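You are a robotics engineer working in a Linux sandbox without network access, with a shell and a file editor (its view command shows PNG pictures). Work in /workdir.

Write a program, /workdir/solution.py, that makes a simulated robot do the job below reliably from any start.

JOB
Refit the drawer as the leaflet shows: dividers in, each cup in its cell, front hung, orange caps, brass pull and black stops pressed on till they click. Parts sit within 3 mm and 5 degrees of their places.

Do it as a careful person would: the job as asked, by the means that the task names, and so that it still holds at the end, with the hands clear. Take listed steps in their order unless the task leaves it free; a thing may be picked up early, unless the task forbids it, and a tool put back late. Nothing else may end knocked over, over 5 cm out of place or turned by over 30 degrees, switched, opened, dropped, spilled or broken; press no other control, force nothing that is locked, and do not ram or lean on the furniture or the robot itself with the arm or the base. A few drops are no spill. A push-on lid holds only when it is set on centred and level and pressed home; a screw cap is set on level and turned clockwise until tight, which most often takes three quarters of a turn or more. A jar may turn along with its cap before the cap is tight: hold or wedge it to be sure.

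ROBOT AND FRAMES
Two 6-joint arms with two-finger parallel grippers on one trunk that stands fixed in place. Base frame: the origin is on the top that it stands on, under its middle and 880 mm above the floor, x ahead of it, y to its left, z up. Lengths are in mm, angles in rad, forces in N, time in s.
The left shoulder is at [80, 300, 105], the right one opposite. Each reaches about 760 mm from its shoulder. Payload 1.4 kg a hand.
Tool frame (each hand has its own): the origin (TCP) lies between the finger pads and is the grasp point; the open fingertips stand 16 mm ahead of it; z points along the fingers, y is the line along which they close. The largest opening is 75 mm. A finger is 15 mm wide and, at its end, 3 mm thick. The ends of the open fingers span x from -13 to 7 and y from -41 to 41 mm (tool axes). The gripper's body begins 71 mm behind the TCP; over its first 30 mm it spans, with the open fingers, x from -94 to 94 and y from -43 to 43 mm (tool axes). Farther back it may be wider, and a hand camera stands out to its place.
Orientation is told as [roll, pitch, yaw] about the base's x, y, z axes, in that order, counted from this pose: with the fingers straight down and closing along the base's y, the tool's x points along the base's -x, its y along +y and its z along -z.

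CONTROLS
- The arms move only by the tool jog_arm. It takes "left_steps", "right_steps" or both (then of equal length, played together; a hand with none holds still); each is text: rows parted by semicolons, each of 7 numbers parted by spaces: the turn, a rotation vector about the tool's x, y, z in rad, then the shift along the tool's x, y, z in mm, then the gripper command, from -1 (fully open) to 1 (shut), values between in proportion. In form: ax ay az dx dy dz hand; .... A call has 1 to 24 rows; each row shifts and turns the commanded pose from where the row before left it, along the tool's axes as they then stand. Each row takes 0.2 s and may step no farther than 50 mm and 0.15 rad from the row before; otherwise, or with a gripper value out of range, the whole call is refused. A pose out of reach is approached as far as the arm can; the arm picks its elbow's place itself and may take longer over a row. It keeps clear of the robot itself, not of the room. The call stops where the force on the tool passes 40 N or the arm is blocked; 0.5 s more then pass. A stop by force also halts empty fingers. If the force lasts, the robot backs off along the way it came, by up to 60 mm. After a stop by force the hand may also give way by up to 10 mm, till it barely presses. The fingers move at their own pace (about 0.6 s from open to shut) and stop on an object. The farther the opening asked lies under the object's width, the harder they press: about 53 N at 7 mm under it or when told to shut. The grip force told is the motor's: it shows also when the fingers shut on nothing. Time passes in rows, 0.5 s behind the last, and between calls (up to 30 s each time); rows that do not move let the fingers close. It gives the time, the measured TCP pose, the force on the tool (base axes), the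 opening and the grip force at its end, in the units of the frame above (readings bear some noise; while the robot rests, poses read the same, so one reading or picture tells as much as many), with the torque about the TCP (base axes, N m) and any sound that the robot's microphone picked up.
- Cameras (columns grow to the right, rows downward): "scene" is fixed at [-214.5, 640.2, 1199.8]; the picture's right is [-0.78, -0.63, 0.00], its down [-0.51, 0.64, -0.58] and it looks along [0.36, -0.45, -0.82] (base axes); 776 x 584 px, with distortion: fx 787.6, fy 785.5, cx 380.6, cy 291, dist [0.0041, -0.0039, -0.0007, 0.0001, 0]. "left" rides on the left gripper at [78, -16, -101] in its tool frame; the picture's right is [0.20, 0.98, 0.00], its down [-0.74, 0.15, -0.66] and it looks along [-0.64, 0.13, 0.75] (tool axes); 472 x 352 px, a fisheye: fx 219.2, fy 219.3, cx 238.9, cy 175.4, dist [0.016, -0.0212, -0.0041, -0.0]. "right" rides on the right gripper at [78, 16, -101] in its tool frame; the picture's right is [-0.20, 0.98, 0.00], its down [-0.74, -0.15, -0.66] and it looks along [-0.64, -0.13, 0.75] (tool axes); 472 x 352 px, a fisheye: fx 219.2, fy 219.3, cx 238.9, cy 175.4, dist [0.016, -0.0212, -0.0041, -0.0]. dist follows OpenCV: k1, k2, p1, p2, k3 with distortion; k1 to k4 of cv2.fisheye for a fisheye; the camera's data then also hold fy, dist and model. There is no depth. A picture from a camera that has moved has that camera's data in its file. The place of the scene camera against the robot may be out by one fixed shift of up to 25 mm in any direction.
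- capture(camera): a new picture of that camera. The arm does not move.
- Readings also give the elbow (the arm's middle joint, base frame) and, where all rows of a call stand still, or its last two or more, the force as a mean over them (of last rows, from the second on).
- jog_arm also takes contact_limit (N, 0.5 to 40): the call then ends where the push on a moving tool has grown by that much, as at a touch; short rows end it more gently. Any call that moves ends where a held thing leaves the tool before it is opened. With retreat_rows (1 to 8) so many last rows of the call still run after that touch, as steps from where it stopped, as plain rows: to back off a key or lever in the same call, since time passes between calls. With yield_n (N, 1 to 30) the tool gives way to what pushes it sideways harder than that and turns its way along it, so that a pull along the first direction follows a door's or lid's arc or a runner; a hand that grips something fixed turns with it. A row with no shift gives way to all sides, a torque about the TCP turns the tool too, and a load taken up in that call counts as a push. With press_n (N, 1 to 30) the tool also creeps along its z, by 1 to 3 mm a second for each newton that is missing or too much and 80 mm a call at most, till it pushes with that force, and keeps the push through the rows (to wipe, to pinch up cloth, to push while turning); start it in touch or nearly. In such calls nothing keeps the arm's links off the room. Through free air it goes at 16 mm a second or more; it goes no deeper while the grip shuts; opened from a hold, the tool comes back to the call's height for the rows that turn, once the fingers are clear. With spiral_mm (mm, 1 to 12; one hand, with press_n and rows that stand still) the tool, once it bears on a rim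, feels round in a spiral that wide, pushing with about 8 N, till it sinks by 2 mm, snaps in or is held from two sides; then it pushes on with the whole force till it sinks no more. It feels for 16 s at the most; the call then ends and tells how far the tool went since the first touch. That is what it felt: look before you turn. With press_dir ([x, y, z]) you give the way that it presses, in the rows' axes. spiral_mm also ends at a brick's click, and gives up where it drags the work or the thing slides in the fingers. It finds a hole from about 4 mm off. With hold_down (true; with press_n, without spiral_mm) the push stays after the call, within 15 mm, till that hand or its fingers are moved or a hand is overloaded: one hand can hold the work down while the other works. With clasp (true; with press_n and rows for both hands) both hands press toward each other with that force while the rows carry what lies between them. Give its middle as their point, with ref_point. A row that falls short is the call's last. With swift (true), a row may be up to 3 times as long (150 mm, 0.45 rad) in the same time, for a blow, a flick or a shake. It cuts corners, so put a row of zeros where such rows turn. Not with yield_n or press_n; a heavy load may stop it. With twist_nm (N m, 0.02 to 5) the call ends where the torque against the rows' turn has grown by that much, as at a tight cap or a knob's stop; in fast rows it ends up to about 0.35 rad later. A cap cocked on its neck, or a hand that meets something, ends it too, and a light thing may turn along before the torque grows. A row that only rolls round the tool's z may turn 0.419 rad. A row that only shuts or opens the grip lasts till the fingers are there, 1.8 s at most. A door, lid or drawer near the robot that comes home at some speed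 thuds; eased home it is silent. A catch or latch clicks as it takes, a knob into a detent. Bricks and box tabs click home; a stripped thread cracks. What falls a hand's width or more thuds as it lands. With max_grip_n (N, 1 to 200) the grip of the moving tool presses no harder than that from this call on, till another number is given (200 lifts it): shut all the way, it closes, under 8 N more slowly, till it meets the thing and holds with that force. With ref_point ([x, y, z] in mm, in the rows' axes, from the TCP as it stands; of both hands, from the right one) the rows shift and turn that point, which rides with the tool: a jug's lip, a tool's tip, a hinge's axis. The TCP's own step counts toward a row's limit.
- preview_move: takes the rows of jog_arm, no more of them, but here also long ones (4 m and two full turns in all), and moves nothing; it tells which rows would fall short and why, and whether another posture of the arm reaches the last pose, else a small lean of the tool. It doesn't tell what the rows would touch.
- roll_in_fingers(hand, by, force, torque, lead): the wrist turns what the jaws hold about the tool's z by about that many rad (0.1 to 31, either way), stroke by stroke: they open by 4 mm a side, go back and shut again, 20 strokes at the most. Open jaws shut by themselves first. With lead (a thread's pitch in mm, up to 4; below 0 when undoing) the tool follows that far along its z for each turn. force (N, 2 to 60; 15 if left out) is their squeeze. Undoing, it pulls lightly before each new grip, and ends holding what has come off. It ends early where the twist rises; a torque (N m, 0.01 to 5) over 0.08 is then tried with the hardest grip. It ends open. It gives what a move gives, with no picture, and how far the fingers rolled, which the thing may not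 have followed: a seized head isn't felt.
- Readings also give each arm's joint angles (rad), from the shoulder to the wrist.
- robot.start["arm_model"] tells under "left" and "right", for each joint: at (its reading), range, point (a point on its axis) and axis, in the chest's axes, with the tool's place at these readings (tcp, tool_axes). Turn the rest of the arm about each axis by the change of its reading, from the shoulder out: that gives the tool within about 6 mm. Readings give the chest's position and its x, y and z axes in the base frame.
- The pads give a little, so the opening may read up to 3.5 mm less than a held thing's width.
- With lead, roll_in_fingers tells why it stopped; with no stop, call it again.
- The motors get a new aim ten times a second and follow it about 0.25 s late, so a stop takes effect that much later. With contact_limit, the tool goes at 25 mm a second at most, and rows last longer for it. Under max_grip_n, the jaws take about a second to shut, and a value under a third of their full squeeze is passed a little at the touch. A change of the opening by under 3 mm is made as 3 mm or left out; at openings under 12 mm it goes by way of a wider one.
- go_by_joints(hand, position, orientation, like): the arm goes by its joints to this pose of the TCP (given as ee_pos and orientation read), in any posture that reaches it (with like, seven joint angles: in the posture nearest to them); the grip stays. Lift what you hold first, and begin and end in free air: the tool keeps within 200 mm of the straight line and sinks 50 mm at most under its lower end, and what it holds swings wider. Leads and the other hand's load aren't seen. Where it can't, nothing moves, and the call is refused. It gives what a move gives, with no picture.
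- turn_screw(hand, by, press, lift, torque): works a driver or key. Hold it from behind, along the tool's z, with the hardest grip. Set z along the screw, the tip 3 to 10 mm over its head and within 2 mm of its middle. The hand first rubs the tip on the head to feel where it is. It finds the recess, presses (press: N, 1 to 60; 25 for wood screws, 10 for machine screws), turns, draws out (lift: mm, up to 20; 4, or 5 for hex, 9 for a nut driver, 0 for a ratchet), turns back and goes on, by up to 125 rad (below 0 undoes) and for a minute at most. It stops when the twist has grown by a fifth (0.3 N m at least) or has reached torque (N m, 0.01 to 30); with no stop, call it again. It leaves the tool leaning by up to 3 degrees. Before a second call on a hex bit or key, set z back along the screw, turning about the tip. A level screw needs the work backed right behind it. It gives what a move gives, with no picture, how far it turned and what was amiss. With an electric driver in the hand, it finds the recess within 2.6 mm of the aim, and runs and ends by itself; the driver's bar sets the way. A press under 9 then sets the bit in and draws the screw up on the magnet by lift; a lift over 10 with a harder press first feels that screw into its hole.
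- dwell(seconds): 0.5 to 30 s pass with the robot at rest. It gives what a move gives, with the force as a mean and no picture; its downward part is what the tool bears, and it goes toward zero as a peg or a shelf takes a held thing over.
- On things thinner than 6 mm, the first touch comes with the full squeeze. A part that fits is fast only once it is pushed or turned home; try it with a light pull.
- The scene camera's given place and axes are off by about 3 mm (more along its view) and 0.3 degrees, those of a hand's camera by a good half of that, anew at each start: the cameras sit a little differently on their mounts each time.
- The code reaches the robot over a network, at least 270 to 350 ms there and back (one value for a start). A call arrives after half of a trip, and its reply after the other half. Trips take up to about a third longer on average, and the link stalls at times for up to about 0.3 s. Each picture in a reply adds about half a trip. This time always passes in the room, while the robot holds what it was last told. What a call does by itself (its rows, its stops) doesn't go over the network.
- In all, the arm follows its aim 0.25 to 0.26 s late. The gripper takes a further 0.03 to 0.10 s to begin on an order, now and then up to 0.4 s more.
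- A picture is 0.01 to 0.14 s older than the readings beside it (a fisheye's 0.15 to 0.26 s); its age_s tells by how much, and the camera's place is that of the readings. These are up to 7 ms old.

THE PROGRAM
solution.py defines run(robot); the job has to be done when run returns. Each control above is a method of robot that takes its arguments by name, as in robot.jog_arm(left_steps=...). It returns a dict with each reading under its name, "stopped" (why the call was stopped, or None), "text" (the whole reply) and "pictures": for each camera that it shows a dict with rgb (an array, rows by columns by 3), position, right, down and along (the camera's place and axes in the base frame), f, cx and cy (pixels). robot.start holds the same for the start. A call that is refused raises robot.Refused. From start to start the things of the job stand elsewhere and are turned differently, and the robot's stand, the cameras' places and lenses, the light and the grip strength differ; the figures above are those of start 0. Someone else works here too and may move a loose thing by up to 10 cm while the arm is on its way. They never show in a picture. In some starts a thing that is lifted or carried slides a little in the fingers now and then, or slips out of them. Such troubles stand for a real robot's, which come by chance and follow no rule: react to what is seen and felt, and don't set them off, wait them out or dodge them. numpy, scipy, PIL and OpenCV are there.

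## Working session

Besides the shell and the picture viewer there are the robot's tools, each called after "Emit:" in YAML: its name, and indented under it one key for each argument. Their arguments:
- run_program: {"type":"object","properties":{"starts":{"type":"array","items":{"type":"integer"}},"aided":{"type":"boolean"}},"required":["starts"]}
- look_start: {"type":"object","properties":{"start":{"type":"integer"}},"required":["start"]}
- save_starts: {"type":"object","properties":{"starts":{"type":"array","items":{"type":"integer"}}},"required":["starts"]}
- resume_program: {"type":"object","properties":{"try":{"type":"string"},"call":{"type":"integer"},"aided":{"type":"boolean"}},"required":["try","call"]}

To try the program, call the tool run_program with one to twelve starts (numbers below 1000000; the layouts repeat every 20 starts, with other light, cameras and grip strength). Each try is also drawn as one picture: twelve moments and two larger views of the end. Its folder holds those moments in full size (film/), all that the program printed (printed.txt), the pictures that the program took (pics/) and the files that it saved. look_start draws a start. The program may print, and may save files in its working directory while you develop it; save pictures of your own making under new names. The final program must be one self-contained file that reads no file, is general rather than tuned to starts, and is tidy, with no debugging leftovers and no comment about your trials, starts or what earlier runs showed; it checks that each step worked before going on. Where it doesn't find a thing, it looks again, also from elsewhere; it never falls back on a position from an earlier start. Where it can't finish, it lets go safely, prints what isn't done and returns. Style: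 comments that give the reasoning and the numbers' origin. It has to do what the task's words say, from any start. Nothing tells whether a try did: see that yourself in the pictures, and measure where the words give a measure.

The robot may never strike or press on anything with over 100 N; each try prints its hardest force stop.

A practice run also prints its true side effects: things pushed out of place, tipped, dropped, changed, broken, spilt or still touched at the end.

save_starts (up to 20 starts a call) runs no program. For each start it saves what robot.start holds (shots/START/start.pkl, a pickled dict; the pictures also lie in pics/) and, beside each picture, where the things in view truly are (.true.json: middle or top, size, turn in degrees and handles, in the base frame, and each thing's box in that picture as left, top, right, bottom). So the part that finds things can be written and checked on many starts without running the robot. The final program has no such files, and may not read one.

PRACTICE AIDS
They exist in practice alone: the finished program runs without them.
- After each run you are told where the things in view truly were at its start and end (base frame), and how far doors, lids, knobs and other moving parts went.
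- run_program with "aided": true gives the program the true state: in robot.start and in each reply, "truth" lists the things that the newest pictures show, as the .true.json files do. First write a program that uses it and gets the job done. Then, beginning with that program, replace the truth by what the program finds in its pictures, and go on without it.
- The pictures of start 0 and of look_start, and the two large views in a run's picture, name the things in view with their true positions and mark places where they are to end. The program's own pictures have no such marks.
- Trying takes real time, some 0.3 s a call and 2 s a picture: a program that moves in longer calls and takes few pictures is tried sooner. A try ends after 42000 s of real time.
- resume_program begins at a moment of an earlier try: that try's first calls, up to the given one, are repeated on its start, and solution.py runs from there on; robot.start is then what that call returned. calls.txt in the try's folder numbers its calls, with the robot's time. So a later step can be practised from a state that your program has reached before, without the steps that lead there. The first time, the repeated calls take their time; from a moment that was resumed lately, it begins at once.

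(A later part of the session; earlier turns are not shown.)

```bash
cd /workdir; cat src/a_geometry.py; cat mk.py; cat dev/wrap.py; cat dev/step.sh
```

```text
import itertools

import cv2
import numpy as np
from scipy.fft import fft2, ifft2
from scipy.ndimage import gaussian_filter1d, maximum_filter, uniform_filter1d
from scipy.spatial.transform import Rotation

inv = np.linalg.inv
norm = np.linalg.norm
RNG = np.random.default_rng(0)
SIDES = (-1, 1)


class Setback(Exception):
    """A step did not work; the caller may look again and try anew."""


# ---------------------------------------------------------------- poses
# Poses are 4 x 4 matrices, and most helpers also take stacks of them.

def frame(shift=(0, 0, 0), turn=(0, 0, 0)):
    """The pose with this shift and this rotation vector."""
    shift, turn = np.broadcast_arrays(np.asarray(shift, float), np.asarray(turn, float))
    pose = np.zeros(shift.shape[:-1] + (4, 4))
    rotation = Rotation.from_rotvec(turn.reshape(-1, 3).copy())
    pose[..., :3, :3] = rotation.as_matrix().reshape(shift.shape + (3,))
    pose[..., :3, 3] = shift
    pose[..., 3, 3] = 1
    return pose


def upright(x, y, z, yaw=0.0):
    return frame((x, y, z), (0, 0, yaw))


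def raised(pose, height):
    return frame((0, 0, height)) @ pose


def turn_of(matrix):
    return Rotation.from_matrix(matrix.reshape(-1, 3, 3)).as_rotvec().reshape(matrix.shape[:-1])


def gap(a, b):
    """Shift and turn, in the outer frame's axes, that take pose a to pose b."""
    turn = turn_of(b[..., :3, :3] @ np.swapaxes(a[..., :3, :3], -1, -2))
    return np.concatenate([b[..., :3, 3] - a[..., :3, 3], turn], -1)


def motion(step, centre):
    """The rigid motion that turns by step[3:] about centre and shifts by step[:3]."""
    return frame(centre + step[:3], step[3:]) @ frame(-centre)


def straight(a, b):
    """Poses on the straight way from a to b, at most 8 mm apart; a itself is left out."""
    step = gap(a, b)
    shares = np.linspace(0, 1, int(norm(step[:3]) / 8) + 2)[1:, None]
    return frame(a[:3, 3] + shares * step[:3], shares * step[3:]) @ frame(-a[:3, 3]) @ a


def unit(vectors):
    return vectors / norm(vectors, axis=-1, keepdims=True)


def carry(pose, points):
    return points @ np.swapaxes(pose[..., :3, :3], -1, -2) + pose[..., None, :3, 3]


DOWN = frame(turn=(0, np.pi, 0))        # the tool with its fingers straight down


def hand_pose(point, yaw, tilt):
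    """Fingers down, leaning about their closing line so that they point away from the camera."""
    return (frame(point, np.multiply.outer(yaw, (0, 0, 1)))
            @ frame(turn=np.multiply.outer(tilt, (0, -1, 0))) @ DOWN)


# ---------------------------------------------------------------- things

class Thing:
    """A rigid body: edges to match in pictures, and blocks that hide and obstruct."""

    def __init__(self, name):
        self.name = name
        self.pose = np.eye(4)
        self.lines = np.zeros((0, 2, 3))    # short straight pieces of its edges
        self.posts = []                     # round uprights (ends, radius): their outline depends on the eye
        self.blocks = np.zeros((0, 6, 4))   # convex solids, six planes each
        self.corners = np.zeros((0, 8, 3))
        self.skin = np.zeros((0, 3))        # points along the blocks' edges

    def line(self, *points):
        """Edges through the points, in pieces short enough to look straight in a fisheye."""
            ends = np.linspace(a, b, max(1, round(norm(np.subtract(a, b)) / 12)) + 1)
            self.lines = np.concatenate([self.lines, np.stack([ends[:-1], ends[1:]], 1)])

    def ring(self, x, y, z, radius):
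        angles = np.linspace(0, 2 * np.pi, 13 if radius > 5 else 7)
        reach = radius / np.cos(angles[1] / 2)      # so that each piece touches the circle
        self.line(*[(x + reach * np.cos(a), y + reach * np.sin(a), z) for a in angles])

    def block(self, xs, ys, zs, end_xs=None, end_ys=None, spacing=12):
        """A box; with end_xs or end_ys it tapers to these ranges at its second z."""
        ranges = (xs, ys), (end_xs or xs, end_ys or ys)
        corners = np.array([(ranges[k][0][i], ranges[k][1][j], zs[k])
                            for i, j, k in np.ndindex(2, 2, 2)], float).reshape(2, 2, 2, 3)
        middle = corners.mean((0, 1, 2))
        planes, skin = [], [self.skin]
        for axis in range(3):
            faces = np.moveaxis(corners, axis, 0).reshape(2, 4, 3)
            for face in faces:
                normal = np.cross(face[3] - face[0], face[2] - face[1])
                normal *= np.sign(normal @ (face[0] - middle)) / norm(normal)
                planes.append([*normal, -normal @ face[0]])
            skin += [np.linspace(a, b, int(norm(a - b) / spacing) + 2) for a, b in zip(*faces)]
        self.blocks = np.concatenate([self.blocks, [planes]])
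        self.corners = np.concatenate([self.corners, corners.reshape(1, 8, 3)])
        skin = np.concatenate(skin)
        self.skin = skin[np.unique(np.round(skin / 2), axis=0, return_index=True)[1]]

    def box(self, xs, ys, zs):
        """A block with all its edges."""
        self.block(xs, ys, zs)
        for z in zs:
            self.line(*[(xs[i], ys[j], z) for i, j in ((0, 0), (0, 1), (1, 1), (1, 0), (0, 0))])
        for x, y in itertools.product(xs, ys):
            self.line((x, y, zs[0]), (x, y, zs[1]))

    def post(self, x, y, zs, radius):
        self.posts.append((np.array([(x, y, z) for z in zs]), radius))
        half = 0.7 * radius                         # a square inside the circle
        self.block((x - half, x + half), (y - half, y + half), zs)

    def edges(self, eye):
        """Its edge pieces in the kit's frame, with the posts' outlines as seen from eye."""
        eye = carry(inv(self.pose), eye[None])[0]
        pieces = [self.lines]
        for ends, radius in self.posts:
            x, y, _ = eye - ends.mean(0)
            spread = np.arccos(radius / max(np.hypot(x, y), radius))
            pieces += [[ends + (radius * np.cos(a), radius * np.sin(a), 0)]
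                       for a in np.arctan2(y, x) + np.array([-spread, spread])]
        return carry(self.pose, np.concatenate(pieces))

    def solids(self):
        return self.blocks @ inv(self.pose)


def solids_of(things):
    return np.concatenate([thing.solids() for thing in things])


def room(points, solids):
    """For each point its distance from the nearest solid, a little short at corners."""
    planes = np.swapaxes(solids, 0, 1).astype(np.float32)
    flat, nearest = points.reshape(-1, 3).astype(np.float32), []
    for some in np.array_split(flat, len(flat) // 1000 + 1):     # in batches, to spare memory
        outside = some @ planes[0, :, :3].T + planes[0, :, 3]
        for plane in planes[1:]:
            np.maximum(outside, some @ plane[:, :3].T + plane[:, 3], out=outside)
        nearest.append(outside.min(1))
    return np.concatenate(nearest).reshape(points.shape[:-1])


def hidden(points, eye, solids):
    """Which points lie behind a solid. These shrink a little, so as not to hide their own edges."""
    enter = np.zeros((len(points), len(solids)), np.float32)
    leave = np.ones_like(enter)
    for plane in np.swapaxes(solids, 0, 1):
        here = (points @ plane[:, :3].T + plane[:, 3] + 0.15).astype(np.float32)
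        fall = here - (plane[:, :3] @ eye + plane[:, 3] + 0.15).astype(np.float32)
        cut = here / np.where(np.abs(fall) < 1e-6, 1e-6, fall)
        enter = np.where(fall > -1e-6, np.maximum(enter, cut), enter)
        leave = np.where(fall > -1e-6, leave, np.minimum(leave, cut))
    return (enter < leave).any(1)

# mk.py final | mk.py dev STEPS [resume_run step] [-v] [-xFILE]
import sys,glob,pickle,zlib,base64
a=[x for x in sys.argv[1:] if not x.startswith('-')]
src=''.join(open(f).read() for f in sorted(glob.glob('src/*.py')))
if a[0]=='dev':
    res=''
    if len(a)>2:
        st=pickle.load(open(glob.glob('runs/%s*/log.pkl'%a[2])[0],'rb'))['states'][int(a[3])]; print('resume at call',pickle.loads(st)['n']); res=base64.b64encode(zlib.compress(st)).decode()
    src+=open('dev/wrap.py').read()+'\nSTEPS=%s\nVERBOSE=%s\nRESUME=%r\n'%(a[1],'-v' in sys.argv,res)
    for x in sys.argv:
        if x.startswith('-x'): src+=open(x[2:]).read()
compile(src,'s','exec'); open('solution.py','w').write(src)


# ======================================================== development only
import pickle, time, traceback, functools, base64, zlib
np.set_printoptions(precision=2, suppress=True, linewidth=200)
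LOG = []; DEV = dict(n=0, clock=0.0, job=None, depth=0)
OUT = open('out.txt', 'w')
def say(*a): print('[%d %.0fs]' % (DEV['n'], DEV['clock']) + ' ' * DEV['depth'], *a, file=OUT, flush=True)
class Spy:
    def __init__(s, robot): s.r = robot; s.start = robot.start; s.Refused = robot.Refused
    def __getattr__(s, name):
        f = getattr(s.r, name)
        def g(**kw):
            DEV['n'] += 1
            try: r = f(**kw)
            except s.r.Refused as e: say('REFUSED', name, e); raise
            DEV['clock'] = r.get('clock', DEV['clock'])
            extra = [l for l in r['text'].split('\n') if not l.startswith(('clock', 'left_', 'right_', 'chest', 'left joints', 'right joints', 'truth', 'every row', 'stops so far'))]
            if name != 'capture' and (extra or r.get('stopped')): say('  <%s>' % name, r.get('stopped'), ' | '.join(extra)[:400])
            if name == 'capture':
                DEV['pic'] = r['pictures'][kw['camera']]; DEV['truth'] = r.get('truth')
            LOG.append(dict(k=name, n=DEV['n'], kw={k: v for k, v in kw.items() if 'steps' not in k}, side=[k for k in kw if 'steps' in k], r={k: v for k, v in r.items() if k not in ('pictures', 'text')}))
            return r
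        return g
def snapshot(job):
    return dict(parts=[(p.pose.copy(), p.known, p.found, p.placed) for p in job.parts], hands=[(a.hand.pose.copy(), a.hand_opening) for a in (job.left, job.right)], nfixed=len(job.fixed))
def hook(cls, name, after=None, before=None):
    if not hasattr(cls, name): return
    f = getattr(cls, name)
    @functools.wraps(f)
    def g(self, *a, **k):
        pre = before(self, *a, **k) if before else None
        DEV['depth'] += 1
        try: out = f(self, *a, **k)
        finally: DEV['depth'] -= 1
        if after: after(self, out, pre, *a, **k)
        return out
    setattr(cls, name, g)
MM = np.array([1, 1, 1, 1e3, 1e3, 1e3])
def showp(T): return '%s %s' % (np.round(T[:3, 3] + (297, 0, 0), 1), np.round(np.degrees(Rotation.from_matrix(T[:3, :3]).as_euler('xyz')), 1))
def a_locate(s, out, pre, *a): DEV.setdefault('fits', []).append(round(float(out[0]), 2)); DEV['info'] = out[2]
def a_look(s, view, pre, arm):
    say('look', arm.side[0], DEV['fits'][:3], len(DEV['fits']), 'innov', gap(pre, view.pose) * MM); DEV['fits'] = []
    view.n = DEV['n']
    LOG.append(dict(k='look', n=DEV['n'], side=arm.side, pose=view.pose.copy(), info=DEV['info'], located=view.located, angles=arm.angles, motors=arm.motors, command=arm.command, state=arm.state.copy(), load=arm.load and arm.load.name, world=snapshot(s),
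                    pic={k: v for k, v in DEV['pic'].items() if k != 'rgb'}, png=cv2.imencode('.jpg', DEV['pic']['rgb'], [1, 97, cv2.IMWRITE_JPEG_SAMPLING_FACTOR, cv2.IMWRITE_JPEG_SAMPLING_FACTOR_444])[1]))
def a_measure(s, fit, pre, part, views, spread, word='measure'):
    if DEV.get('quiet'): return
    say(word, part.name, len(views), 'fit %.2f' % fit, 'moved', gap(pre, part.pose) * MM, 'at', showp(part.pose))
    LOG.append(dict(k='measure', n=DEV['n'], part=s.parts.index(part), before=pre, after=part.pose.copy(), spread=spread, views=[v.n for v in views], fit=fit, world=snapshot(s)))
def a_follow(s, out, pre, path, speed, settle=3, push=0, free=True):
    LOG.append(dict(k='follow', n=DEV['n'], side=s.side, q0=pre[0], c0=pre[1], aim=np.array(path[-1]), q1=s.angles, m1=s.motors, c1=s.command, speed=speed, settle=settle, free=free, load=s.load and s.load.name))
    if VERBOSE or not free: say('follow', s.side[0], 'push %g' % np.max(push), 'err', np.round((s.angles - path[-1]) * 1e3).astype(int), 'xyz', np.round(gap(s.tool(path[-1]), s.tool()) * MM, 1), 'z %.1f' % (s.load or s.hand).pose[2, 3], 'Fz %.0f' % s.force[2])
hook(Bench, 'locate', a_locate); hook(Bench, 'look', a_look, lambda s, arm: arm.camera())
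hook(Bench, 'measure', a_measure, lambda s, part, *a: part.pose.copy())
hook(Arm, 'follow', a_follow, lambda s, *a, **k: (s.angles, s.command))
hook(Arm, 'set_opening', lambda s, o, p, w, **k: say('opening', s.side[0], w, '->', s.opening))
hook(Bench, 'route', lambda s, o, p, arm, goal: say('route', arm.side[0], 'to', showp(arm.tool(goal) @ DOWN), 'ok' if o is not None else 'NONE'))
hook(Fitter, 'choose_move', lambda s, o, p, part, *a: say('grip', o[0].side, part.name, 'pick', showp(part.pose @ o[1].taking @ DOWN), 'w', o[1].width, 'place', showp(o[2] @ o[1].pose @ DOWN), 'final' if o[3] else 'RELAY'))
hook(Bench, 'detect', lambda s, o, p, tw, *v: say('DETECT', tw[0].name, *[showp(t.pose) if t.found else None for t in tw]), lambda s, *a: DEV.update(quiet=True))
hook(Bench, 'detect', lambda *a: DEV.update(quiet=False))
def b_search(s, part, *a, **k): q = DEV.get('quiet'); DEV['quiet'] = True; return q, part.pose.copy()
def a_search(s, fit, pre, part, views, spread, *a):
    DEV['quiet'] = pre[0]; a_measure(s, fit, pre[1], part, views, spread, 'search')
hook(Bench, 'search', a_search, b_search)
hook(Job, 'read_plan', lambda s, *a: say('PLAN', {k: tuple(v.tolist()) for k, v in s.plan.items()}))
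hook(Job, 'find', None, lambda s, p: say('FIND', p.name))
hook(Fitter, 'note', None, lambda s, e: say('SETBACK', e))
hook(Fitter, 'lower', lambda s, o, p, arm, goal, *a, **k: say('SINK', o, 'offset', offset(arm.load, goal).mean(0), offset(arm.load, goal)[:, 2]))
hook(Fitter, 'seated', lambda s, o, p, part, goal: say('CHECK', 'yes' if o else 'NOT'))
for _n in ('insert', 'pick', 'align', 'release', 'stir', 'press', 'find', 'set_down'): hook(Fitter, _n, None, (lambda n: lambda s, *a, **k: say(n.upper(), *[x.name for x in a if isinstance(x, Part)]))(_n))
ARM_KEYS = ('state', 'spread', 'motors', 'play', 'leads', 'lead_spread', 'tie', 'ties', 'command', 'synced', 'asked_opening', 'seen_at', 'home', 'mount', 'rest', 'points', 'axes', 'screws', 'rest_tool', 'limits')
def save_state(job): return dict(arms=[{k: getattr(a, k) for k in ARM_KEYS} for a in (job.left, job.right)], parts=[(p.pose, p.known, p.found, p.placed, p.holders.pose if p.holders in job.fixed else None) for p in job.parts], plan=getattr(job, 'plan', None), n=DEV['n'])
def load_state(job, st):
    for a, d in zip((job.left, job.right), st['arms']):
        a.__dict__.update(d); a.hand_opening = None; a.read(job.left.robot.start)
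    for p, d in zip(job.parts, st['parts']):
        p.pose, p.known, p.found, p.placed, h = d
        if h is not None: p.holders.pose = h; job.fixed.append(p.holders)
    job.plan = st['plan']
    DEV['n'] = st['n']
def run(robot):
    t0 = time.time(); states = {}
    try:
        job = DEV['job'] = Job(Spy(robot)); LOG.append(dict(k='start', n=0, r=robot.start))
        if RESUME: load_state(job, pickle.loads(zlib.decompress(base64.b64decode(RESUME))))
        for i, step in enumerate(job.steps()):
            if i not in STEPS: continue
            states[i] = pickle.dumps(save_state(job)); say('=== STEP', i, 'real %.0f' % (time.time() - t0)); step()
            states[i + 1] = pickle.dumps(save_state(job))
        if i in STEPS: job.finish()
    except Exception:
        say(traceback.format_exc()); print('step', i, traceback.format_exc().strip().split('\n')[-1][:200])
    say('END real %.0f' % (time.time() - t0))
    pickle.dump(dict(log=LOG, states=states), open('log.pkl', 'wb'))
#!/bin/bash
# step.sh RUN STEP [grep -v]
awk -v s=$2 '/=== STEP/{f=($5==s)} f' runs/$1*/out.txt | grep -v " look \|ALIGN\|RELEASE\|PICK\|INSERT\|preview_move\| route \| opening${3:+\\|$3}" | sed -E 's/^\[([0-9]+) [0-9]+s\] +/\1 /; s/ +/ /g; s/\[ /[/g; s/ \]/]/g; s/(\.[0-9])[0-9]([] ])/\1\2/g; s/(orange cap|black stop|brass pull|long divider|short divider) //; s/err \[[^]]*\] //; s/(moved \[[^ ]+ [^ ]+ [^ ]+) [^]]*\]/\1]/; s/(xyz \[[^ ]+ [^ ]+ [^ ]+) [^]]*\]/\1]/; s/follow //; s/measure/m/' | cut -c1-${W:-150}
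```

```bash
cd /workdir; ls runs | tail -15; dev/step.sh 024_start54 16 | head -150
```

```text
021_start0
022_start0
023_start54
023_start55
023_start56
023_start57
023_start58
023_start59
023_start60
023_start61
024_start54
024_start55
024_start56
024_start58
024_start59
118 === STEP 16 real 456
133 grip right pick [248.3 -305.8 34.7] [0. -8.5 -17.6] w 18 place [113.7 75.4 20.4] [0. -8.6 125.6] RELAY
138 search 1 fit 0.6 moved [0.0 0.2 -0.1] at [249.9 -306.1 14.2] [-0.3 0.1 -24.2]
142 SET_DOWN
147 m 1 fit 0.3 moved [-0.9 1.5 1.6] at [115. 79.4 21.7] [-0.3 0.2 125.6]
148 r push 0 xyz [1.9 0.2 3.5] z -1.5 Fz 5
152 search 1 fit 0.5 moved [1.7 -3.0 -0.5] at [116.5 74. -0.6] [-0.1 -0.4 115.4]
157 grip left pick [116.6 75.5 19.8] [-0.1 -8.2 -94.6] w 18 place [404.2 121.4 106.2] [0. -8.6 -60.] final
163 search 1 fit 0.5 moved [-1.8 1.7 -0.6] at [114.7 75.7 -1.2] [-0.1 -0.4 119.5]
170 m 1 fit 0.3 moved [0.6 -2.3 1.8] at [402.4 120.5 124.6] [-0. -1. 150.]
172 m 1 fit 0.4 moved [0.5 0.2 0.1] at [405.7 119.9 97.1] [0.1 -0.4 150.]
173 l push 0 xyz [-0. -0.8 2.9] z 91.9 Fz 2
174 l push 3 xyz [-0.5 -0.9 -2.5] z 86.5 Fz 2
175 m 1 fit 0.3 moved [0.1 -0.0 0.1] at [404.7 118.6 87.1] [0.3 0. 150.1]
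176 l push 8 xyz [-0.4 -1.1 -1.2] z 84.6 Fz 9
176 SINK True offset [-0.4 -1.1 -1.2] [-1.2 -1.2]
180 search 1 fit 0.5 moved [0.0 -0.1 -3.1] at [404.6 118.8 81.4] [0.4 -0.9 149.4]
180 CHECK yes
182 PRESS black stop
190 l push 0 xyz [-0.2 0.3 -1.5] z 114.3 Fz 2
191 l push 6 xyz [-0.5 2.7 -2.7] z 113.1 Fz -0
192 l push 10 xyz [-1.8 4.5 -5.9] z 109.9 Fz 2
193 l push 14 xyz [-1.4 4.7 -7.2] z 108.6 Fz 7
194 l push 18 xyz [-1.9 5. -7.7] z 108.1 Fz 8
195 l push 22 xyz [-2.4 5.2 -8.8] z 107.0 Fz 11
198 search 1 fit 0.3 moved [-1.3 -0.5 -0.2] at [403.7 119.4 85.5] [-0.1 0.1 150.]
198 CHECK yes
200 PRESS black stop
208 l push 0 xyz [0.3 -0.2 0.6] z 116.2 Fz 2
209 l push 6 xyz [0.1 -0.1 -1.5] z 114.1 Fz 2
210 l push 10 xyz [-0.9 0.8 -3.3] z 112.3 Fz 3
211 l push 14 xyz [-1. 0.9 -4.1] z 111.4 Fz 4
212 l push 18 xyz [-1.2 0.8 -4.9] z 110.7 Fz 8
213 l push 22 xyz [-1.7 1.1 -6.7] z 108.8 Fz 13
214 l push 26 xyz [-1.7 1.1 -7.7] z 107.9 Fz 13
215 l push 30 xyz [-1.2 0.8 -8.3] z 107.2 Fz 17
218 search 1 fit 0.4 moved [0.2 -0.6 -2.8] at [405.2 119.3 83.] [0.6 0.9 150.]
218 CHECK yes
220 PRESS black stop
228 l push 0 xyz [0.6 0.3 -0.7] z 114.8 Fz 2
229 l push 6 xyz [-1.3 0.9 -3.4] z 112.1 Fz 3
230 l push 10 xyz [-1.4 1.3 -3.7] z 111.8 Fz 2
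231 l push 14 xyz [-2.2 1.7 -4.7] z 110.8 Fz 5
232 l push 18 xyz [-2.1 1.3 -5.8] z 109.8 Fz 9
233 l push 22 xyz [-2.4 1.4 -6.4] z 109.1 Fz 12
234 l push 26 xyz [-2.8 1.6 -7.6] z 107.9 Fz 15
235 l push 30 xyz [-2.4 1.4 -8.2] z 107.3 Fz 20
238 search 1 fit 0.5 moved [0.5 0.7 -2.9] at [405.5 120.7 82.8] [-2.4 0.4 150.7]
238 CHECK yes
240 PRESS black stop
248 l push 0 xyz [0. 0.6 -0.5] z 115.1 Fz 2
249 l push 6 xyz [0. 0.6 -1.7] z 113.9 Fz -0
250 l push 10 xyz [-1. 1.2 -5.] z 110.5 Fz 3
251 l push 14 xyz [-1. 1.1 -5.6] z 109.9 Fz 5
252 l push 18 xyz [-0.9 1.1 -6.3] z 109.2 Fz 8
253 l push 22 xyz [-1.3 1.4 -7.5] z 108.0 Fz 12
254 l push 26 xyz [-1.8 1.6 -8.4] z 107.1 Fz 15
257 search 1 fit 0.4 moved [-0.6 -1.1 -3.7] at [404.3 118.9 82.] [-0.4 -1.4 150.3]
257 CHECK yes
259 PRESS black stop
267 l push 0 xyz [0.2 -0.2 0.5] z 116.2 Fz 2
268 l push 6 xyz [0.4 1. -1.] z 114.7 Fz 4
269 l push 10 xyz [-0.5 1.2 -2.2] z 113.5 Fz 4
270 l push 14 xyz [-0.4 1.2 -4.4] z 111.3 Fz 4
271 l push 18 xyz [-0.4 1.5 -4.6] z 111.1 Fz 7
272 l push 22 xyz [-0.8 1.7 -6.] z 109.7 Fz 9
273 l push 26 xyz [-0.7 1.4 -7.6] z 108.1 Fz 15
274 l push 30 xyz [-1.4 1.8 -8.2] z 107.5 Fz 18
277 search 1 fit 0.4 moved [-0.9 0.3 -1.9] at [404.1 120.4 83.9] [-1. -0.3 149.1]
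277 CHECK yes
279 PRESS black stop
287 l push 0 xyz [-0.1 0. 0.3] z 116.0 Fz 1
288 l push 6 xyz [-0.9 0.5 -1.7] z 114.0 Fz 1
289 l push 10 xyz [-0.9 0.3 -4.1] z 111.7 Fz 3
290 l push 14 xyz [-1.2 0.4 -4.6] z 111.1 Fz 6
291 l push 18 xyz [-1.3 0.4 -5.2] z 110.5 Fz 9
292 l push 22 xyz [-1.5 0.6 -6.2] z 109.5 Fz 11
293 l push 26 xyz [-1.6 0.6 -7.4] z 108.3 Fz 15
294 l push 30 xyz [-0.9 0.1 -8.3] z 107.5 Fz 20
297 search 1 fit 0.4 moved [-1.2 0.2 -0.9] at [403.8 120.3 84.8] [-0.1 0.1 150.]
297 CHECK yes
299 PRESS black stop
307 l push 0 xyz [-0.4 0.5 0.2] z 115.7 Fz 2
308 l push 6 xyz [-0.8 0.4 -3.7] z 111.8 Fz 2
309 l push 10 xyz [-0.4 0.2 -3.2] z 112.4 Fz 4
310 l push 14 xyz [-0.4 0.3 -3.9] z 111.7 Fz 5
311 l push 18 xyz [-1.4 0.8 -5.3] z 110.3 Fz 7
312 l push 22 xyz [-1.4 0.8 -6.] z 109.5 Fz 13
313 l push 26 xyz [-1.6 0.9 -7.2] z 108.4 Fz 15
314 l push 30 xyz [-1.7 0.9 -8.1] z 107.5 Fz 21
317 search 1 fit 0.5 moved [-0.1 0.9 -2.6] at [404.8 121. 83.2] [-0.2 0.9 149.7]
317 CHECK yes
319 PRESS black stop
327 l push 0 xyz [-0. 0.4 0.1] z 115.6 Fz 2
328 l push 6 xyz [-2. 0. -3.7] z 111.9 Fz 1
329 l push 10 xyz [-2.1 0.1 -4.1] z 111.4 Fz 4
330 l push 14 xyz [-2.1 0.5 -5.3] z 110.2 Fz 7
331 l push 18 xyz [-2.3 0.6 -5.6] z 110.0 Fz 9
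332 l push 22 xyz [-2.2 0.6 -6.3] z 109.3 Fz 14
333 l push 26 xyz [-2.1 0.5 -6.8] z 108.8 Fz 16
334 l push 30 xyz [-2.2 0.6 -7.5] z 108.1 Fz 18
335 l push 34 xyz [-2.6 0.8 -8.8] z 106.7 Fz 23
338 search 1 fit 0.5 moved [-0.9 -2.1 -3.7] at [404. 117.9 82.1] [0.5 0.7 149.]
338 CHECK yes
340 PRESS black stop
348 l push 0 xyz [0.3 0. 0.7] z 116.0 Fz 1
349 l push 6 xyz [-1.4 0.9 -1.9] z 113.4 Fz 1
350 l push 10 xyz [-2.9 1.5 -3.6] z 111.7 Fz 3
351 l push 14 xyz [-3.3 1.8 -4.6] z 110.7 Fz 7
352 l push 18 xyz [-3.6 1.9 -4.8] z 110.5 Fz 8
353 l push 22 xyz [-3.9 2.1 -5.6] z 109.7 Fz 12
354 l push 26 xyz [-4.1 2.2 -6.6] z 108.7 Fz 16
355 l push 30 xyz [-4.4 2.4 -8.] z 107.3 Fz 20
356 l push 34 xyz [-5.7 3.1 -9.4] z 105.9 Fz 23
359 search 1 fit 0.5 moved [1.2 -1.1 -3.7] at [406.2 118.8 82.1] [0.5 1.7 150.7]
359 CHECK yes
361 PRESS black stop
369 l push 0 xyz [0.4 0.7 0.7] z 116.0 Fz 1
370 l push 6 xyz [-1.3 1. -1.8] z 113.5 Fz 1
371 l push 10 xyz [-2.6 2. -3.6] z 111.7 Fz 4
372 l push 14 xyz [-2.8 2. -3.9] z 111.4 Fz 7
373 l push 18 xyz [-4. 2.2 -5.4] z 109.9 Fz 8
374 l push 22 xyz [-4.2 2.2 -6.2] z 109.1 Fz 12
375 l push 26 xyz [-4.4 2.4 -7.1] z 108.2 Fz 16
376 l push 30 xyz [-4.4 2.3 -7.8] z 107.5 Fz 19
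377 l push 34 xyz [-5.8 3.1 -10.] z 105.3 Fz 23
380 search 1 fit 0.4 moved [-0.5 0.0 -1.2] at [404.4 120. 84.6] [-0.7 0.7 150.9]
380 CHECK yes
382 PRESS black stop
390 l push 0 xyz [0.3 -0.1 -0.7] z 114.6 Fz 2
391 l push 6 xyz [-1.6 0.5 -3.4] z 111.9 Fz 6
392 l push 10 xyz [-1.7 0.7 -3.6] z 111.7 Fz 3
393 l push 14 xyz [-2.1 0.9 -4.3] z 110.9 Fz 5
394 l push 18 xyz [-1.7 0.9 -5.5] z 109.8 Fz 8
395 l push 22 xyz [-2.6 1.3 -6.6] z 108.7 Fz 13
396 l push 26 xyz [-2.4 1.2 -6.7] z 108.6 Fz 17
397 l push 30 xyz [-3. 1.5 -8.2] z 107.1 Fz 21
400 search 1 fit 0.4 moved [-0.0 -0.8 -1.9] at [405. 119.2 83.9] [-1.9 1.4 148.5]
400 CHECK yes
402 PRESS black stop
410 l push 0 xyz [0.3 0.9 -0.3] z 115.0 Fz 2
411 l push 6 xyz [-1.8 0.9 -2.2] z 113.1 Fz -0
412 l push 10 xyz [-2.5 1.3 -4.1] z 111.1 Fz 3
413 l push 14 xyz [-3. 1.6 -4.8] z 110.5 Fz 6
414 l push 18 xyz [-4. 1.7 -5.7] z 109.6 Fz 10
415 l push 22 xyz [-4.9 2.1 -6.8] z 108.5 Fz 15
416 l push 26 xyz [-5.1 2.1 -7.7] z 107.6 Fz 16
417 l push 30 xyz [-5.2 2.2 -8.] z 107.3 Fz 20
419 Traceback (most recent call last):
 File "solution.py", line 1897, in run
```

```bash
cd /workdir; for s in 59; do for st in 15 16; do dev/step.sh 024_start$s $st 'push [0-9][0-9] \|push 6 ' | head -150; done; done
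```

```text
50 === STEP 15 real 238
65 grip right pick [230.8 -318.2 35.] [0. -17. -67.8] w 18 place [403.4 -122.8 105.8] [0. -17.2 60.] final
70 search 1 fit 0.6 moved [-0.0 1.3 -0.6] at [232. -319.8 14.3] [0.4 -0.1 -19.8]
78 m 1 fit 0.2 moved [0.2 0.1 0.3] at [402.5 -118.9 128.4] [-0.2 -0.4 120.2]
80 m 1 fit 0.2 moved [-1.4 1.4 0.2] at [402.5 -118. 100.9] [0.1 0.2 120.1]
82 m 1 fit 0.3 moved [-0.7 0.2 -0.3] at [404.4 -120.1 101.8] [-0.3 0.2 120.]
83 r push 0 xyz [0.4 0.1 3.8] z 92.8 Fz 4
84 r push 3 xyz [0.3 0. 3.7] z 92.7 Fz 7
85 m 1 fit 0.4 moved [-0.2 0.2 0.0] at [405.5 -119.7 93.2] [-0.6 -0.1 120.]
85 SINK False offset [0.4 0.2 7.3] [7.3 7.3]
89 m 1 fit 0.3 moved [1.0 -0.3 0.3] at [405.8 -120.3 103.6] [-0.5 -0.3 120.1]
91 m 1 fit 0.3 moved [-0.5 0.1 -0.3] at [405.1 -121.2 101.5] [-0.4 -0. 120.]
92 r push 0 xyz [-0.6 0.1 4.1] z 93.2 Fz 4
93 r push 3 xyz [-0.5 -0.1 4.2] z 93.2 Fz 8
94 m 1 fit 0.4 moved [-0.3 0.1 -0.0] at [404.5 -119.7 93.3] [-0.5 0.1 120.]
94 SINK False offset [-0.5 0.3 7.5] [7.5 7.5]
98 m 1 fit 0.3 moved [0.3 -0.1 0.1] at [404. -119. 104.] [-0.4 -0.1 120.1]
100 m 1 fit 0.2 moved [-0.3 0.1 -0.0] at [403.4 -119.6 101.3] [-0.2 0.3 119.9]
101 r push 0 xyz [0.4 -0.7 4.2] z 93.2 Fz 4
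102 r push 3 xyz [0.9 -0.6 4.2] z 93.2 Fz 8
103 m 1 fit 0.2 moved [0.6 -0.1 0.3] at [405.4 -120.3 93.6] [-0.5 0.1 119.9]
103 SINK False offset [1.4 -0.9 7.8] [7.8 7.8]
107 m 1 fit 0.2 moved [-0.4 0.1 -0.2] at [404.3 -120.4 101.4] [-0.4 -0.1 120.]
108 r push 0 xyz [0.6 0.1 4.2] z 93.2 Fz 4
109 r push 3 xyz [0.6 0. 3.8] z 92.8 Fz 8
110 m 1 fit 0.3 moved [0.0 -0.0 0.0] at [405.5 -121.1 93.3] [-0.6 0.1 119.9]
110 SINK False offset [0.9 0.0 7.4] [7.4 7.4]
114 m 1 fit 0.3 moved [-0.3 0.0 -0.2] at [405.6 -120.1 101.3] [-0.3 0.1 120.]
115 r push 0 xyz [-0.1 0.1 3.9] z 92.9 Fz 4
116 r push 3 xyz [0. 0.1 3.9] z 92.9 Fz 8
117 m 1 fit 0.2 moved [0.5 -0.0 0.3] at [407.1 -120.4 93.5] [-0.4 0.2 120.]
117 SINK False offset [0.9 0.1 7.6] [7.6 7.6]
121 m 1 fit 0.3 moved [0.0 0.0 0.0] at [404.9 -118.2 102.4] [-0.3 -0. 120.1]
122 r push 0 xyz [-0.3 0. 4.4] z 93.4 Fz 4
123 r push 3 xyz [0.2 0.3 4.6] z 93.7 Fz 5
124 m 1 fit 0.4 moved [-0.4 -0.0 -0.3] at [405.4 -119. 93.1] [-0.5 0.2 119.9]
124 SINK False offset [-0.2 -0.1 7.3] [7.3 7.3]
126 SETBACK the does not go in
128 grip right pick [406. -122.9 138.2] [-0.8 -17.9 60.1] w 18 place [405.6 -124.2 104.6] [-0. -17.2 60.] final
131 m 1 fit 0.3 moved [-0.6 0.5 0.0] at [403.6 -118. 129.] [-0.4 -0.2 120.2]
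133 m 1 fit 0.2 moved [0.0 -0.0 -0.0] at [405.2 -119.1 98.4] [-0. 0.1 119.8]
134 r push 0 xyz [1. -0.7 4.1] z 93.1 Fz 2
135 r push 3 xyz [0.5 -0.7 3.6] z 92.6 Fz 8
136 m 1 fit 0.3 moved [0.5 -0.3 0.0] at [406.8 -121. 93.4] [-0.6 0.1 119.7]
136 SINK False offset [1.7 -1.0 7.5] [7.5 7.5]
140 m 1 fit 0.3 moved [1.3 -0.1 0.8] at [406.5 -119.1 102.6] [-0.2 0.3 120.3]
141 r push 0 xyz [1.3 -0.6 4.6] z 93.6 Fz 3
142 r push 3 xyz [1. -0.4 4.9] z 93.9 Fz 9
143 m 1 fit 0.3 moved [0.1 -0.8 -0.7] at [406.5 -121.2 93.5] [-0.9 -0. 119.8]
143 SINK False offset [1.3 -1.2 7.6] [7.6 7.6]
147 m 1 fit 0.3 moved [-0.7 0.8 0.2] at [402.5 -118.5 103.9] [-0.5 0. 120.]
149 m 1 fit 0.4 moved [-0.2 0.0 -0.1] at [403.3 -118.1 103.8] [-0.6 0.1 120.2]
151 m 1 fit 0.3 moved [-0.6 0.2 -0.2] at [402.9 -119.2 102.1] [-0.2 -0. 119.8]
152 r push 0 xyz [0.4 0.4 4.5] z 93.5 Fz 4
153 r push 3 xyz [0. 0.2 3.4] z 92.4 Fz 9
154 m 1 fit 0.3 moved [0.7 -0.3 0.2] at [404.5 -119.3 93.3] [-0.4 0.1 120.]
154 SINK False offset [1.2 -0.2 7.5] [7.5 7.5]
158 m 1 fit 0.3 moved [-0.7 0.2 -0.3] at [404.2 -121.5 100.8] [-0.4 -0.1 120.]
159 r push 0 xyz [0.9 0. 4.5] z 93.5 Fz 3
160 r push 3 xyz [0.5 -0.2 3.7] z 92.7 Fz 7
161 m 1 fit 0.3 moved [0.7 -0.2 0.2] at [405.6 -122. 93.4] [-0.7 -0.1 119.7]
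161 SINK False offset [1.4 -0.2 7.5] [7.5 7.5]
165 m 1 fit 0.3 moved [-0.5 0.1 -0.2] at [406.4 -122.1 101.5] [-0.2 0.2 120.]
166 r push 0 xyz [0.6 0.6 4.3] z 93.3 Fz 4
167 r push 3 xyz [0.7 0.7 4.3] z 93.3 Fz 7
168 m 1 fit 0.3 moved [0.5 -0.1 0.2] at [408. -120.4 93.4] [-0.4 0. 119.9]
168 SINK False offset [1.1 0.4 7.6] [7.6 7.6]
172 m 1 fit 0.4 moved [-0.7 0.3 -0.2] at [405. -117.4 102.4] [-0.3 -0.1 120.2]
173 r push 0 xyz [-0.6 0.1 4.2] z 93.3 Fz 4
174 r push 3 xyz [-0.6 -0. 4.2] z 93.2 Fz 6
175 m 1 fit 0.3 moved [0.6 -0.3 0.1] at [406.2 -118.6 93.5] [-0.5 0. 119.9]
175 SINK False offset [0.2 -0.4 7.6] [7.6 7.6]
177 SETBACK the does not go in
179 grip right pick [406.1 -122.6 136.6] [-0.5 -17.8 60.1] w 18 place [243.4 -322.8 34.7] [-0. -17.2 -27.4] RELAY
179 SET_DOWN
183 m 1 fit 0.2 moved [0.3 0.7 -0.1] at [247.1 -318.3 34.4] [0.7 -0.3 32.5]
184 r push 0 xyz [-0.7 -0.6 2.5] z 13.5 Fz 7
188 search 1 fit 0.4 moved [-3.8 -1.5 0.0] at [242.8 -324.7 16.] [0.2 0.1 26.4]
203 grip right pick [240.2 -322.9 36.] [-0. -17. -33.6] w 18 place [403.4 -122.8 105.8] [0. -17.2 60.] final
208 search 1 fit 0.5 moved [0.4 0.0 -0.8] at [243.3 -324.7 15.2] [0.2 -0.1 20.3]
215 m 1 fit 0.1 moved [-0.7 0.4 -0.1] at [407.5 -121.7 127.5] [-0.1 -0.1 120.2]
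217 m 1 fit 0.1 moved [-1.2 1.0 0.0] at [407. -119.7 97.3] [0.3 0. 120.1]
219 m 1 fit 0.4 moved [-0.6 0.4 0.] at [404.3 -120.5 98.2] [0.1 -0. 120.1]
220 r push 0 xyz [0.5 -1.4 5.3] z 94.3 Fz 4
221 r push 3 xyz [0.4 -1.5 5.2] z 94.2 Fz 8
222 m 1 fit 0.3 moved [-0.2 0.0 -0.0] at [405.9 -121.3 94.4] [-0.8 0.2 119.7]
222 SINK False offset [0.8 -1.3 8.6] [8.6 8.6]
226 m 1 fit 0.4 moved [-0.2 0.2 -0.0] at [405.1 -119.3 105.8] [-1. 0.1 120.2]
228 m 1 fit 0.3 moved [0.9 -0.6 -0.0] at [406.3 -120.5 103.7] [-0.7 -0. 120.2]
230 m 1 fit 0.3 moved [0.3 -0.1 0.0] at [405.9 -120.1 103.9] [-0.6 0.1 120.2]
232 m 1 fit 0.2 moved [-0.4 0.5 0.2] at [404.3 -119.7 101.] [-0.3 0.1 119.8]
233 r push 0 xyz [0.2 -0.8 5.7] z 94.7 Fz 4
234 r push 3 xyz [0. -0.4 5.6] z 94.7 Fz 9
235 m 1 fit 0.3 moved [-0.2 -0.0 -0.2] at [405.3 -121. 94.6] [-0.7 0.2 119.9]
235 SINK False offset [0.1 -1.0 8.7] [8.7 8.7]
239 m 1 fit 0.2 moved [0.9 -0.3 0.3] at [406.4 -120.4 102.7] [-0.3 0. 119.8]
240 r push 0 xyz [0.8 0.7 6.] z 95.1 Fz 4
241 r push 3 xyz [0.7 0.4 5.7] z 94.8 Fz 9
242 m 1 fit 0.2 moved [-0.5 0.0 -0.4] at [406.7 -118.7 94.7] [-0.8 0.1 120.]
242 SINK False offset [0.4 0.5 8.9] [8.9 8.9]
246 m 1 fit 0.2 moved [1.3 -0.8 0.1] at [405.5 -120.2 103.6] [-0.4 0.2 120.]
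248 m 1 fit 0.3 moved [0.0 0.9 0.8] at [404.5 -117.8 102.9] [-0.4 -0. 120.2]
249 r push 0 xyz [-0.8 0.4 6.9] z 95.9 Fz 4
250 r push 3 xyz [-1. 0.3 6.9] z 95.9 Fz 9
251 m 1 fit 0.3 moved [-1.5 0.1 -1.0] at [402. -118.3 94.7] [-0.8 0. 120.]
251 SINK False offset [-2.3 0.5 8.9] [8.9 8.9]
255 m 1 fit 0.2 moved [-0.0 -0.0 -0.1] at [403.4 -121.4 103.5] [-0.7 0. 119.9]
257 m 1 fit 0.3 moved [0.8 -0.6 0.0] at [404.8 -122.1 105.9] [-0.8 0.2 119.8]
259 m 1 fit 0.2 moved [-0.6 0.6 0.1] at [403. -119.7 104.5] [-0.7 -0.1 120.]
261 m 1 fit 0.3 moved [0.2 0.0 0.2] at [404.2 -120.2 106.8] [-0.9 0.1 120.]
262 r push 0 xyz [0.6 0.2 6.] z 95.0 Fz 2
263 r push 3 xyz [0.1 0.3 5.6] z 94.7 Fz 8
264 m 1 fit 0.4 moved [-0.5 0.0 -0.3] at [403.9 -120.6 94.6] [-0.8 0.2 119.7]
264 SINK False offset [-0.0 0.1 8.8] [8.8 8.8]
268 m 1 fit 0.3 moved [1.4 0.1 1.1] at [406.4 -120.8 103.5] [-0.5 -0. 120.]
270 m 1 fit 0.2 moved [-0.1 -0.9 -1.0] at [406.8 -122.1 102.9] [-0.6 -0. 120.]
271 r push 0 xyz [1.3 0.2 5.3] z 94.3 Fz 1
272 r push 3 xyz [1.3 0.3 5.2] z 94.3 Fz 7
273 m 1 fit 0.2 moved [0.2 -0.2 -0.0] at [407.9 -121.3 94.6] [-0.9 0.2 120.]
273 SINK False offset [2.1 -0.2 8.7] [8.7 8.7]
275 SETBACK the does not go in
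277 grip right pick [408. -124.3 137.7] [-1.1 -18.6 60.4] w 18 place [404.4 -123.5 105.6] [-0. -17.3 60.] final
280 m 1 fit 0.2 moved [-1.0 0.7 -0.1] at [402.6 -118.4 130.8] [-0.4 -0.1 119.9]
282 m 1 fit 0.2 moved [1.0 0.0 0.8] at [406.7 -118.7 102.3] [-0.3 0.1 120.2]
284 m 1 fit 0.2 moved [-0.9 0.0 -0.6] at [403.5 -119.9 97.7] [0.2 -0.1 120.1]
285 r push 0 xyz [0.9 -0.4 5.4] z 94.4 Fz 3
286 r push 3 xyz [0.9 -0.5 5.4] z 94.4 Fz 10
287 m 1 fit 0.2 moved [-0.8 0.4 -0.1] at [405.4 -120.2 94.5] [-0.7 0.3 119.9]
287 SINK False offset [0.3 -0.2 8.6] [8.6 8.6]
291 m 1 fit 0.3 moved [1.4 -1.1 -0.0] at [405.9 -120.5 104.] [-0.6 0.2 120.2]
293 m 1 fit 0.2 moved [-0.5 0.6 0.2] at [404.6 -119.3 103.3] [-0.5 -0.1 120.]
295 m 1 fit 0.2 moved [0.1 0.2 0.3] at [405.1 -118.5 105.4] [-0.6 0. 120.]
297 m 1 fit 0.3 moved [-0.9 0.0 -0.6] at [404.5 -119.7 104.] [-0.6 0.1 120.]
298 r push 0 xyz [0.8 -0.9 5.3] z 94.3 Fz 5
299 r push 3 xyz [0.9 -0.6 5.2] z 94.2 Fz 9
300 m 1 fit 0.2 moved [1.1 -0.5 0.3] at [407.4 -121.4 94.7] [-0.7 0.2 119.9]
300 SINK False offset [2.3 -1.3 8.9] [8.9 8.9]
304 m 1 fit 0.2 moved [-1.2 0.6 -0.2] at [401.6 -117.4 101.7] [-0.3 0.1 120.]
306 m 1 fit 0.3 moved [0.8 -0.2 0.4] at [405.1 -118.7 105.5] [-0.7 0.1 119.9]
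308 m 1 fit 0.2 moved [-0.4 -0.0 -0.3] at [403.9 -118.3 102.9] [-0.6 -0. 120.]
309 r push 0 xyz [0.8 -1. 5.7] z 94.7 Fz 3
310 r push 3 xyz [0.6 -1. 5.2] z 94.2 Fz 8
311 m 1 fit 0.2 moved [0.6 -0.4 0.0] at [405.6 -119.9 94.7] [-0.6 0.1 119.9]
311 SINK False offset [1.6 -1.5 8.8] [8.8 8.8]
315 m 1 fit 0.4 moved [1.6 0.1 1.2] at [405.3 -120.5 103.3] [-0.3 0.1 120.2]
317 m 1 fit 0.2 moved [0.6 -0.2 0.3] at [404.9 -122.6 100.7] [0.2 0.1 119.9]
318 r push 0 xyz [0.2 -0.1 7.1] z 96.1 Fz 4
319 r push 3 xyz [0.5 -0.2 7.2] z 96.2 Fz 10
320 m 1 fit 0.3 moved [0.3 -0.2 0.0] at [404.5 -121.4 96.3] [-0.9 -0. 120.]
320 SINK False offset [1.0 -0.3 10.4] [10.4 10.4]
650 === STEP 16 real 2675
683 grip right pick [192.8 -213. 34.7] [0.2 -0.1 0.5] w 18 place [101.2 -87.2 20.5] [0. -0. 60.1] RELAY
688 search 1 fit 0.6 moved [-0.7 0.2 0.2] at [192.1 -212.6 14.4] [0.2 -0.1 -6.4]
692 SET_DOWN
697 m 1 fit 0.4 moved [0.6 1.6 1.0] at [100.2 -88.4 21.3] [0.2 -0.1 59.9]
698 r push 0 xyz [-1.3 -0.6 4.4] z -0.6 Fz 9
702 search 1 fit 0.4 moved [-1.1 -2.5 -0.3] at [98.7 -90.4 -0.4] [-0. 0.4 75.4]
711 grip left pick [99.1 -88.6 20.] [0. -8.9 -104.7] w 18 place [404.2 121.4 106.2] [0. -8.6 -60.] final
716 search 1 fit 0.4 moved [1.1 1.6 -0.3] at [99.8 -88.7 -0.7] [0. 0.4 55.2]
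724 m 1 fit 0.3 moved [-0.0 -2.1 1.3] at [403.1 118.3 126.9] [-0. -0.1 120.3]
726 m 1 fit 0.3 moved [-0.9 0.9 -1.1] at [403. 120.7 99.] [0. -0.1 120.2]
728 m 1 fit 0.3 moved [-0.0 -0.0 0.] at [405.2 119.9 98.5] [0. 0.1 119.9]
729 l push 0 xyz [0.3 0.2 4.] z 93.0 Fz 1
730 l push 3 xyz [0.2 0. 3.1] z 92.1 Fz 6
731 m 1 fit 0.2 moved [0.0 0.0 -0.0] at [405.5 119.9 92.6] [-0.3 0.5 120.]
731 SINK False offset [0.4 -0.0 6.8] [6.8 6.8]
735 m 1 fit 0.4 moved [0.0 -0.1 0.0] at [405. 120. 100.5] [-0. -0. 119.8]
736 l push 0 xyz [0.4 0.2 4.6] z 93.6 Fz 3
737 l push 3 xyz [0.3 0.3 3.7] z 92.7 Fz 8
738 m 1 fit 0.2 moved [-0.3 -0.2 -0.0] at [405.3 120. 93.1] [-0.4 0.5 120.]
738 SINK False offset [0.2 0.0 7.2] [7.2 7.2]
742 m 1 fit 0.3 moved [0.1 0.3 -0.1] at [406.2 121.3 98.7] [-0. 0.1 120.2]
743 l push 0 xyz [1.2 0.2 4.3] z 93.3 Fz 3
744 l push 3 xyz [0.8 0.1 3.3] z 92.3 Fz 7
745 m 1 fit 0.3 moved [0.5 0.2 0.1] at [407.9 120.8 92.9] [-0.4 0.4 120.]
745 SINK False offset [1.6 0.3 7.1] [7.1 7.1]
749 m 1 fit 0.2 moved [0.4 -0.5 0.6] at [405.6 121.3 100.4] [0.1 -0.1 120.1]
750 l push 0 xyz [0.2 0. 5.1] z 94.1 Fz 3
751 l push 3 xyz [0.4 -0.3 3.9] z 93.0 Fz 3
752 m 1 fit 0.2 moved [0.0 -0.0 0.0] at [405.4 121. 93.6] [-0.7 0.7 120.1]
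752 SINK False offset [0.7 -0.1 7.8] [7.8 7.8]
756 m 1 fit 0.2 moved [-0.8 0.3 -0.6] at [402.5 119.5 99.3] [-0. 0.1 119.8]
757 l push 0 xyz [-1.3 0.3 2.8] z 91.8 Fz 2
758 l push 3 xyz [-1.7 0.5 -3.7] z 85.3 Fz 6
759 m 1 fit 0.2 moved [-0.3 -0.6 0.2] at [401.5 119.5 85.8] [0.4 -0.7 119.8]
760 l push 8 xyz [-2. 0.3 -0.3] z 85.5 Fz 7
760 SINK True offset [-2.0 0.2 -0.2] [-0.2 -0.2]
764 search 1 fit 0.4 moved [1.2 1.1 -0.2] at [402.9 121. 85.3] [0.1 -0.1 119.9]
764 CHECK yes
766 PRESS black stop
774 l push 0 xyz [-0.6 0.4 0.3] z 115.8 Fz 2
786 search 1 fit 0.5 moved [0.6 -0.6 -3.6] at [405.7 119.3 82.2] [0.5 0.6 120.2]
786 CHECK yes
788 PRESS black stop
796 l push 0 xyz [0.6 0.1 0.1] z 115.6 Fz 2
808 search 1 fit 0.4 moved [-1.0 0.1 -1.1] at [404. 120.1 84.7] [-0.1 0. 120.]
808 CHECK yes
810 PRESS black stop
818 l push 0 xyz [-0.5 0.8 -0.9] z 114.6 Fz 2
830 search 1 fit 0.3 moved [-0.5 -1.0 0.0] at [404.5 118.9 85.9] [-0. 0. 120.]
830 CHECK yes
832 PRESS black stop
840 l push 0 xyz [0.4 -0.2 1.] z 116.5 Fz 1
852 search 1 fit 0.5 moved [0.4 1.5 -3.9] at [405.5 121.5 81.9] [0.8 -0.7 120.2]
852 CHECK yes
854 PRESS black stop
862 l push 0 xyz [0.2 -0. 0.4] z 115.7 Fz 1
874 search 1 fit 0.3 moved [-1.0 -0.0 -1.4] at [403.9 119.9 84.4] [-0.1 0. 120.]
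874 CHECK yes
876 PRESS black stop
884 l push 0 xyz [0.2 1. 0.7] z 116.0 Fz 1
896 search 1 fit 0.4 moved [0.1 0.1 -2.6] at [405.1 120.2 83.1] [0.9 1.1 120.9]
896 CHECK yes
898 PRESS black stop
906 l push 0 xyz [0.2 -0.1 0.3] z 115.6 Fz 2
915 <jog_arm> None heard: snap
919 END real 3619
```

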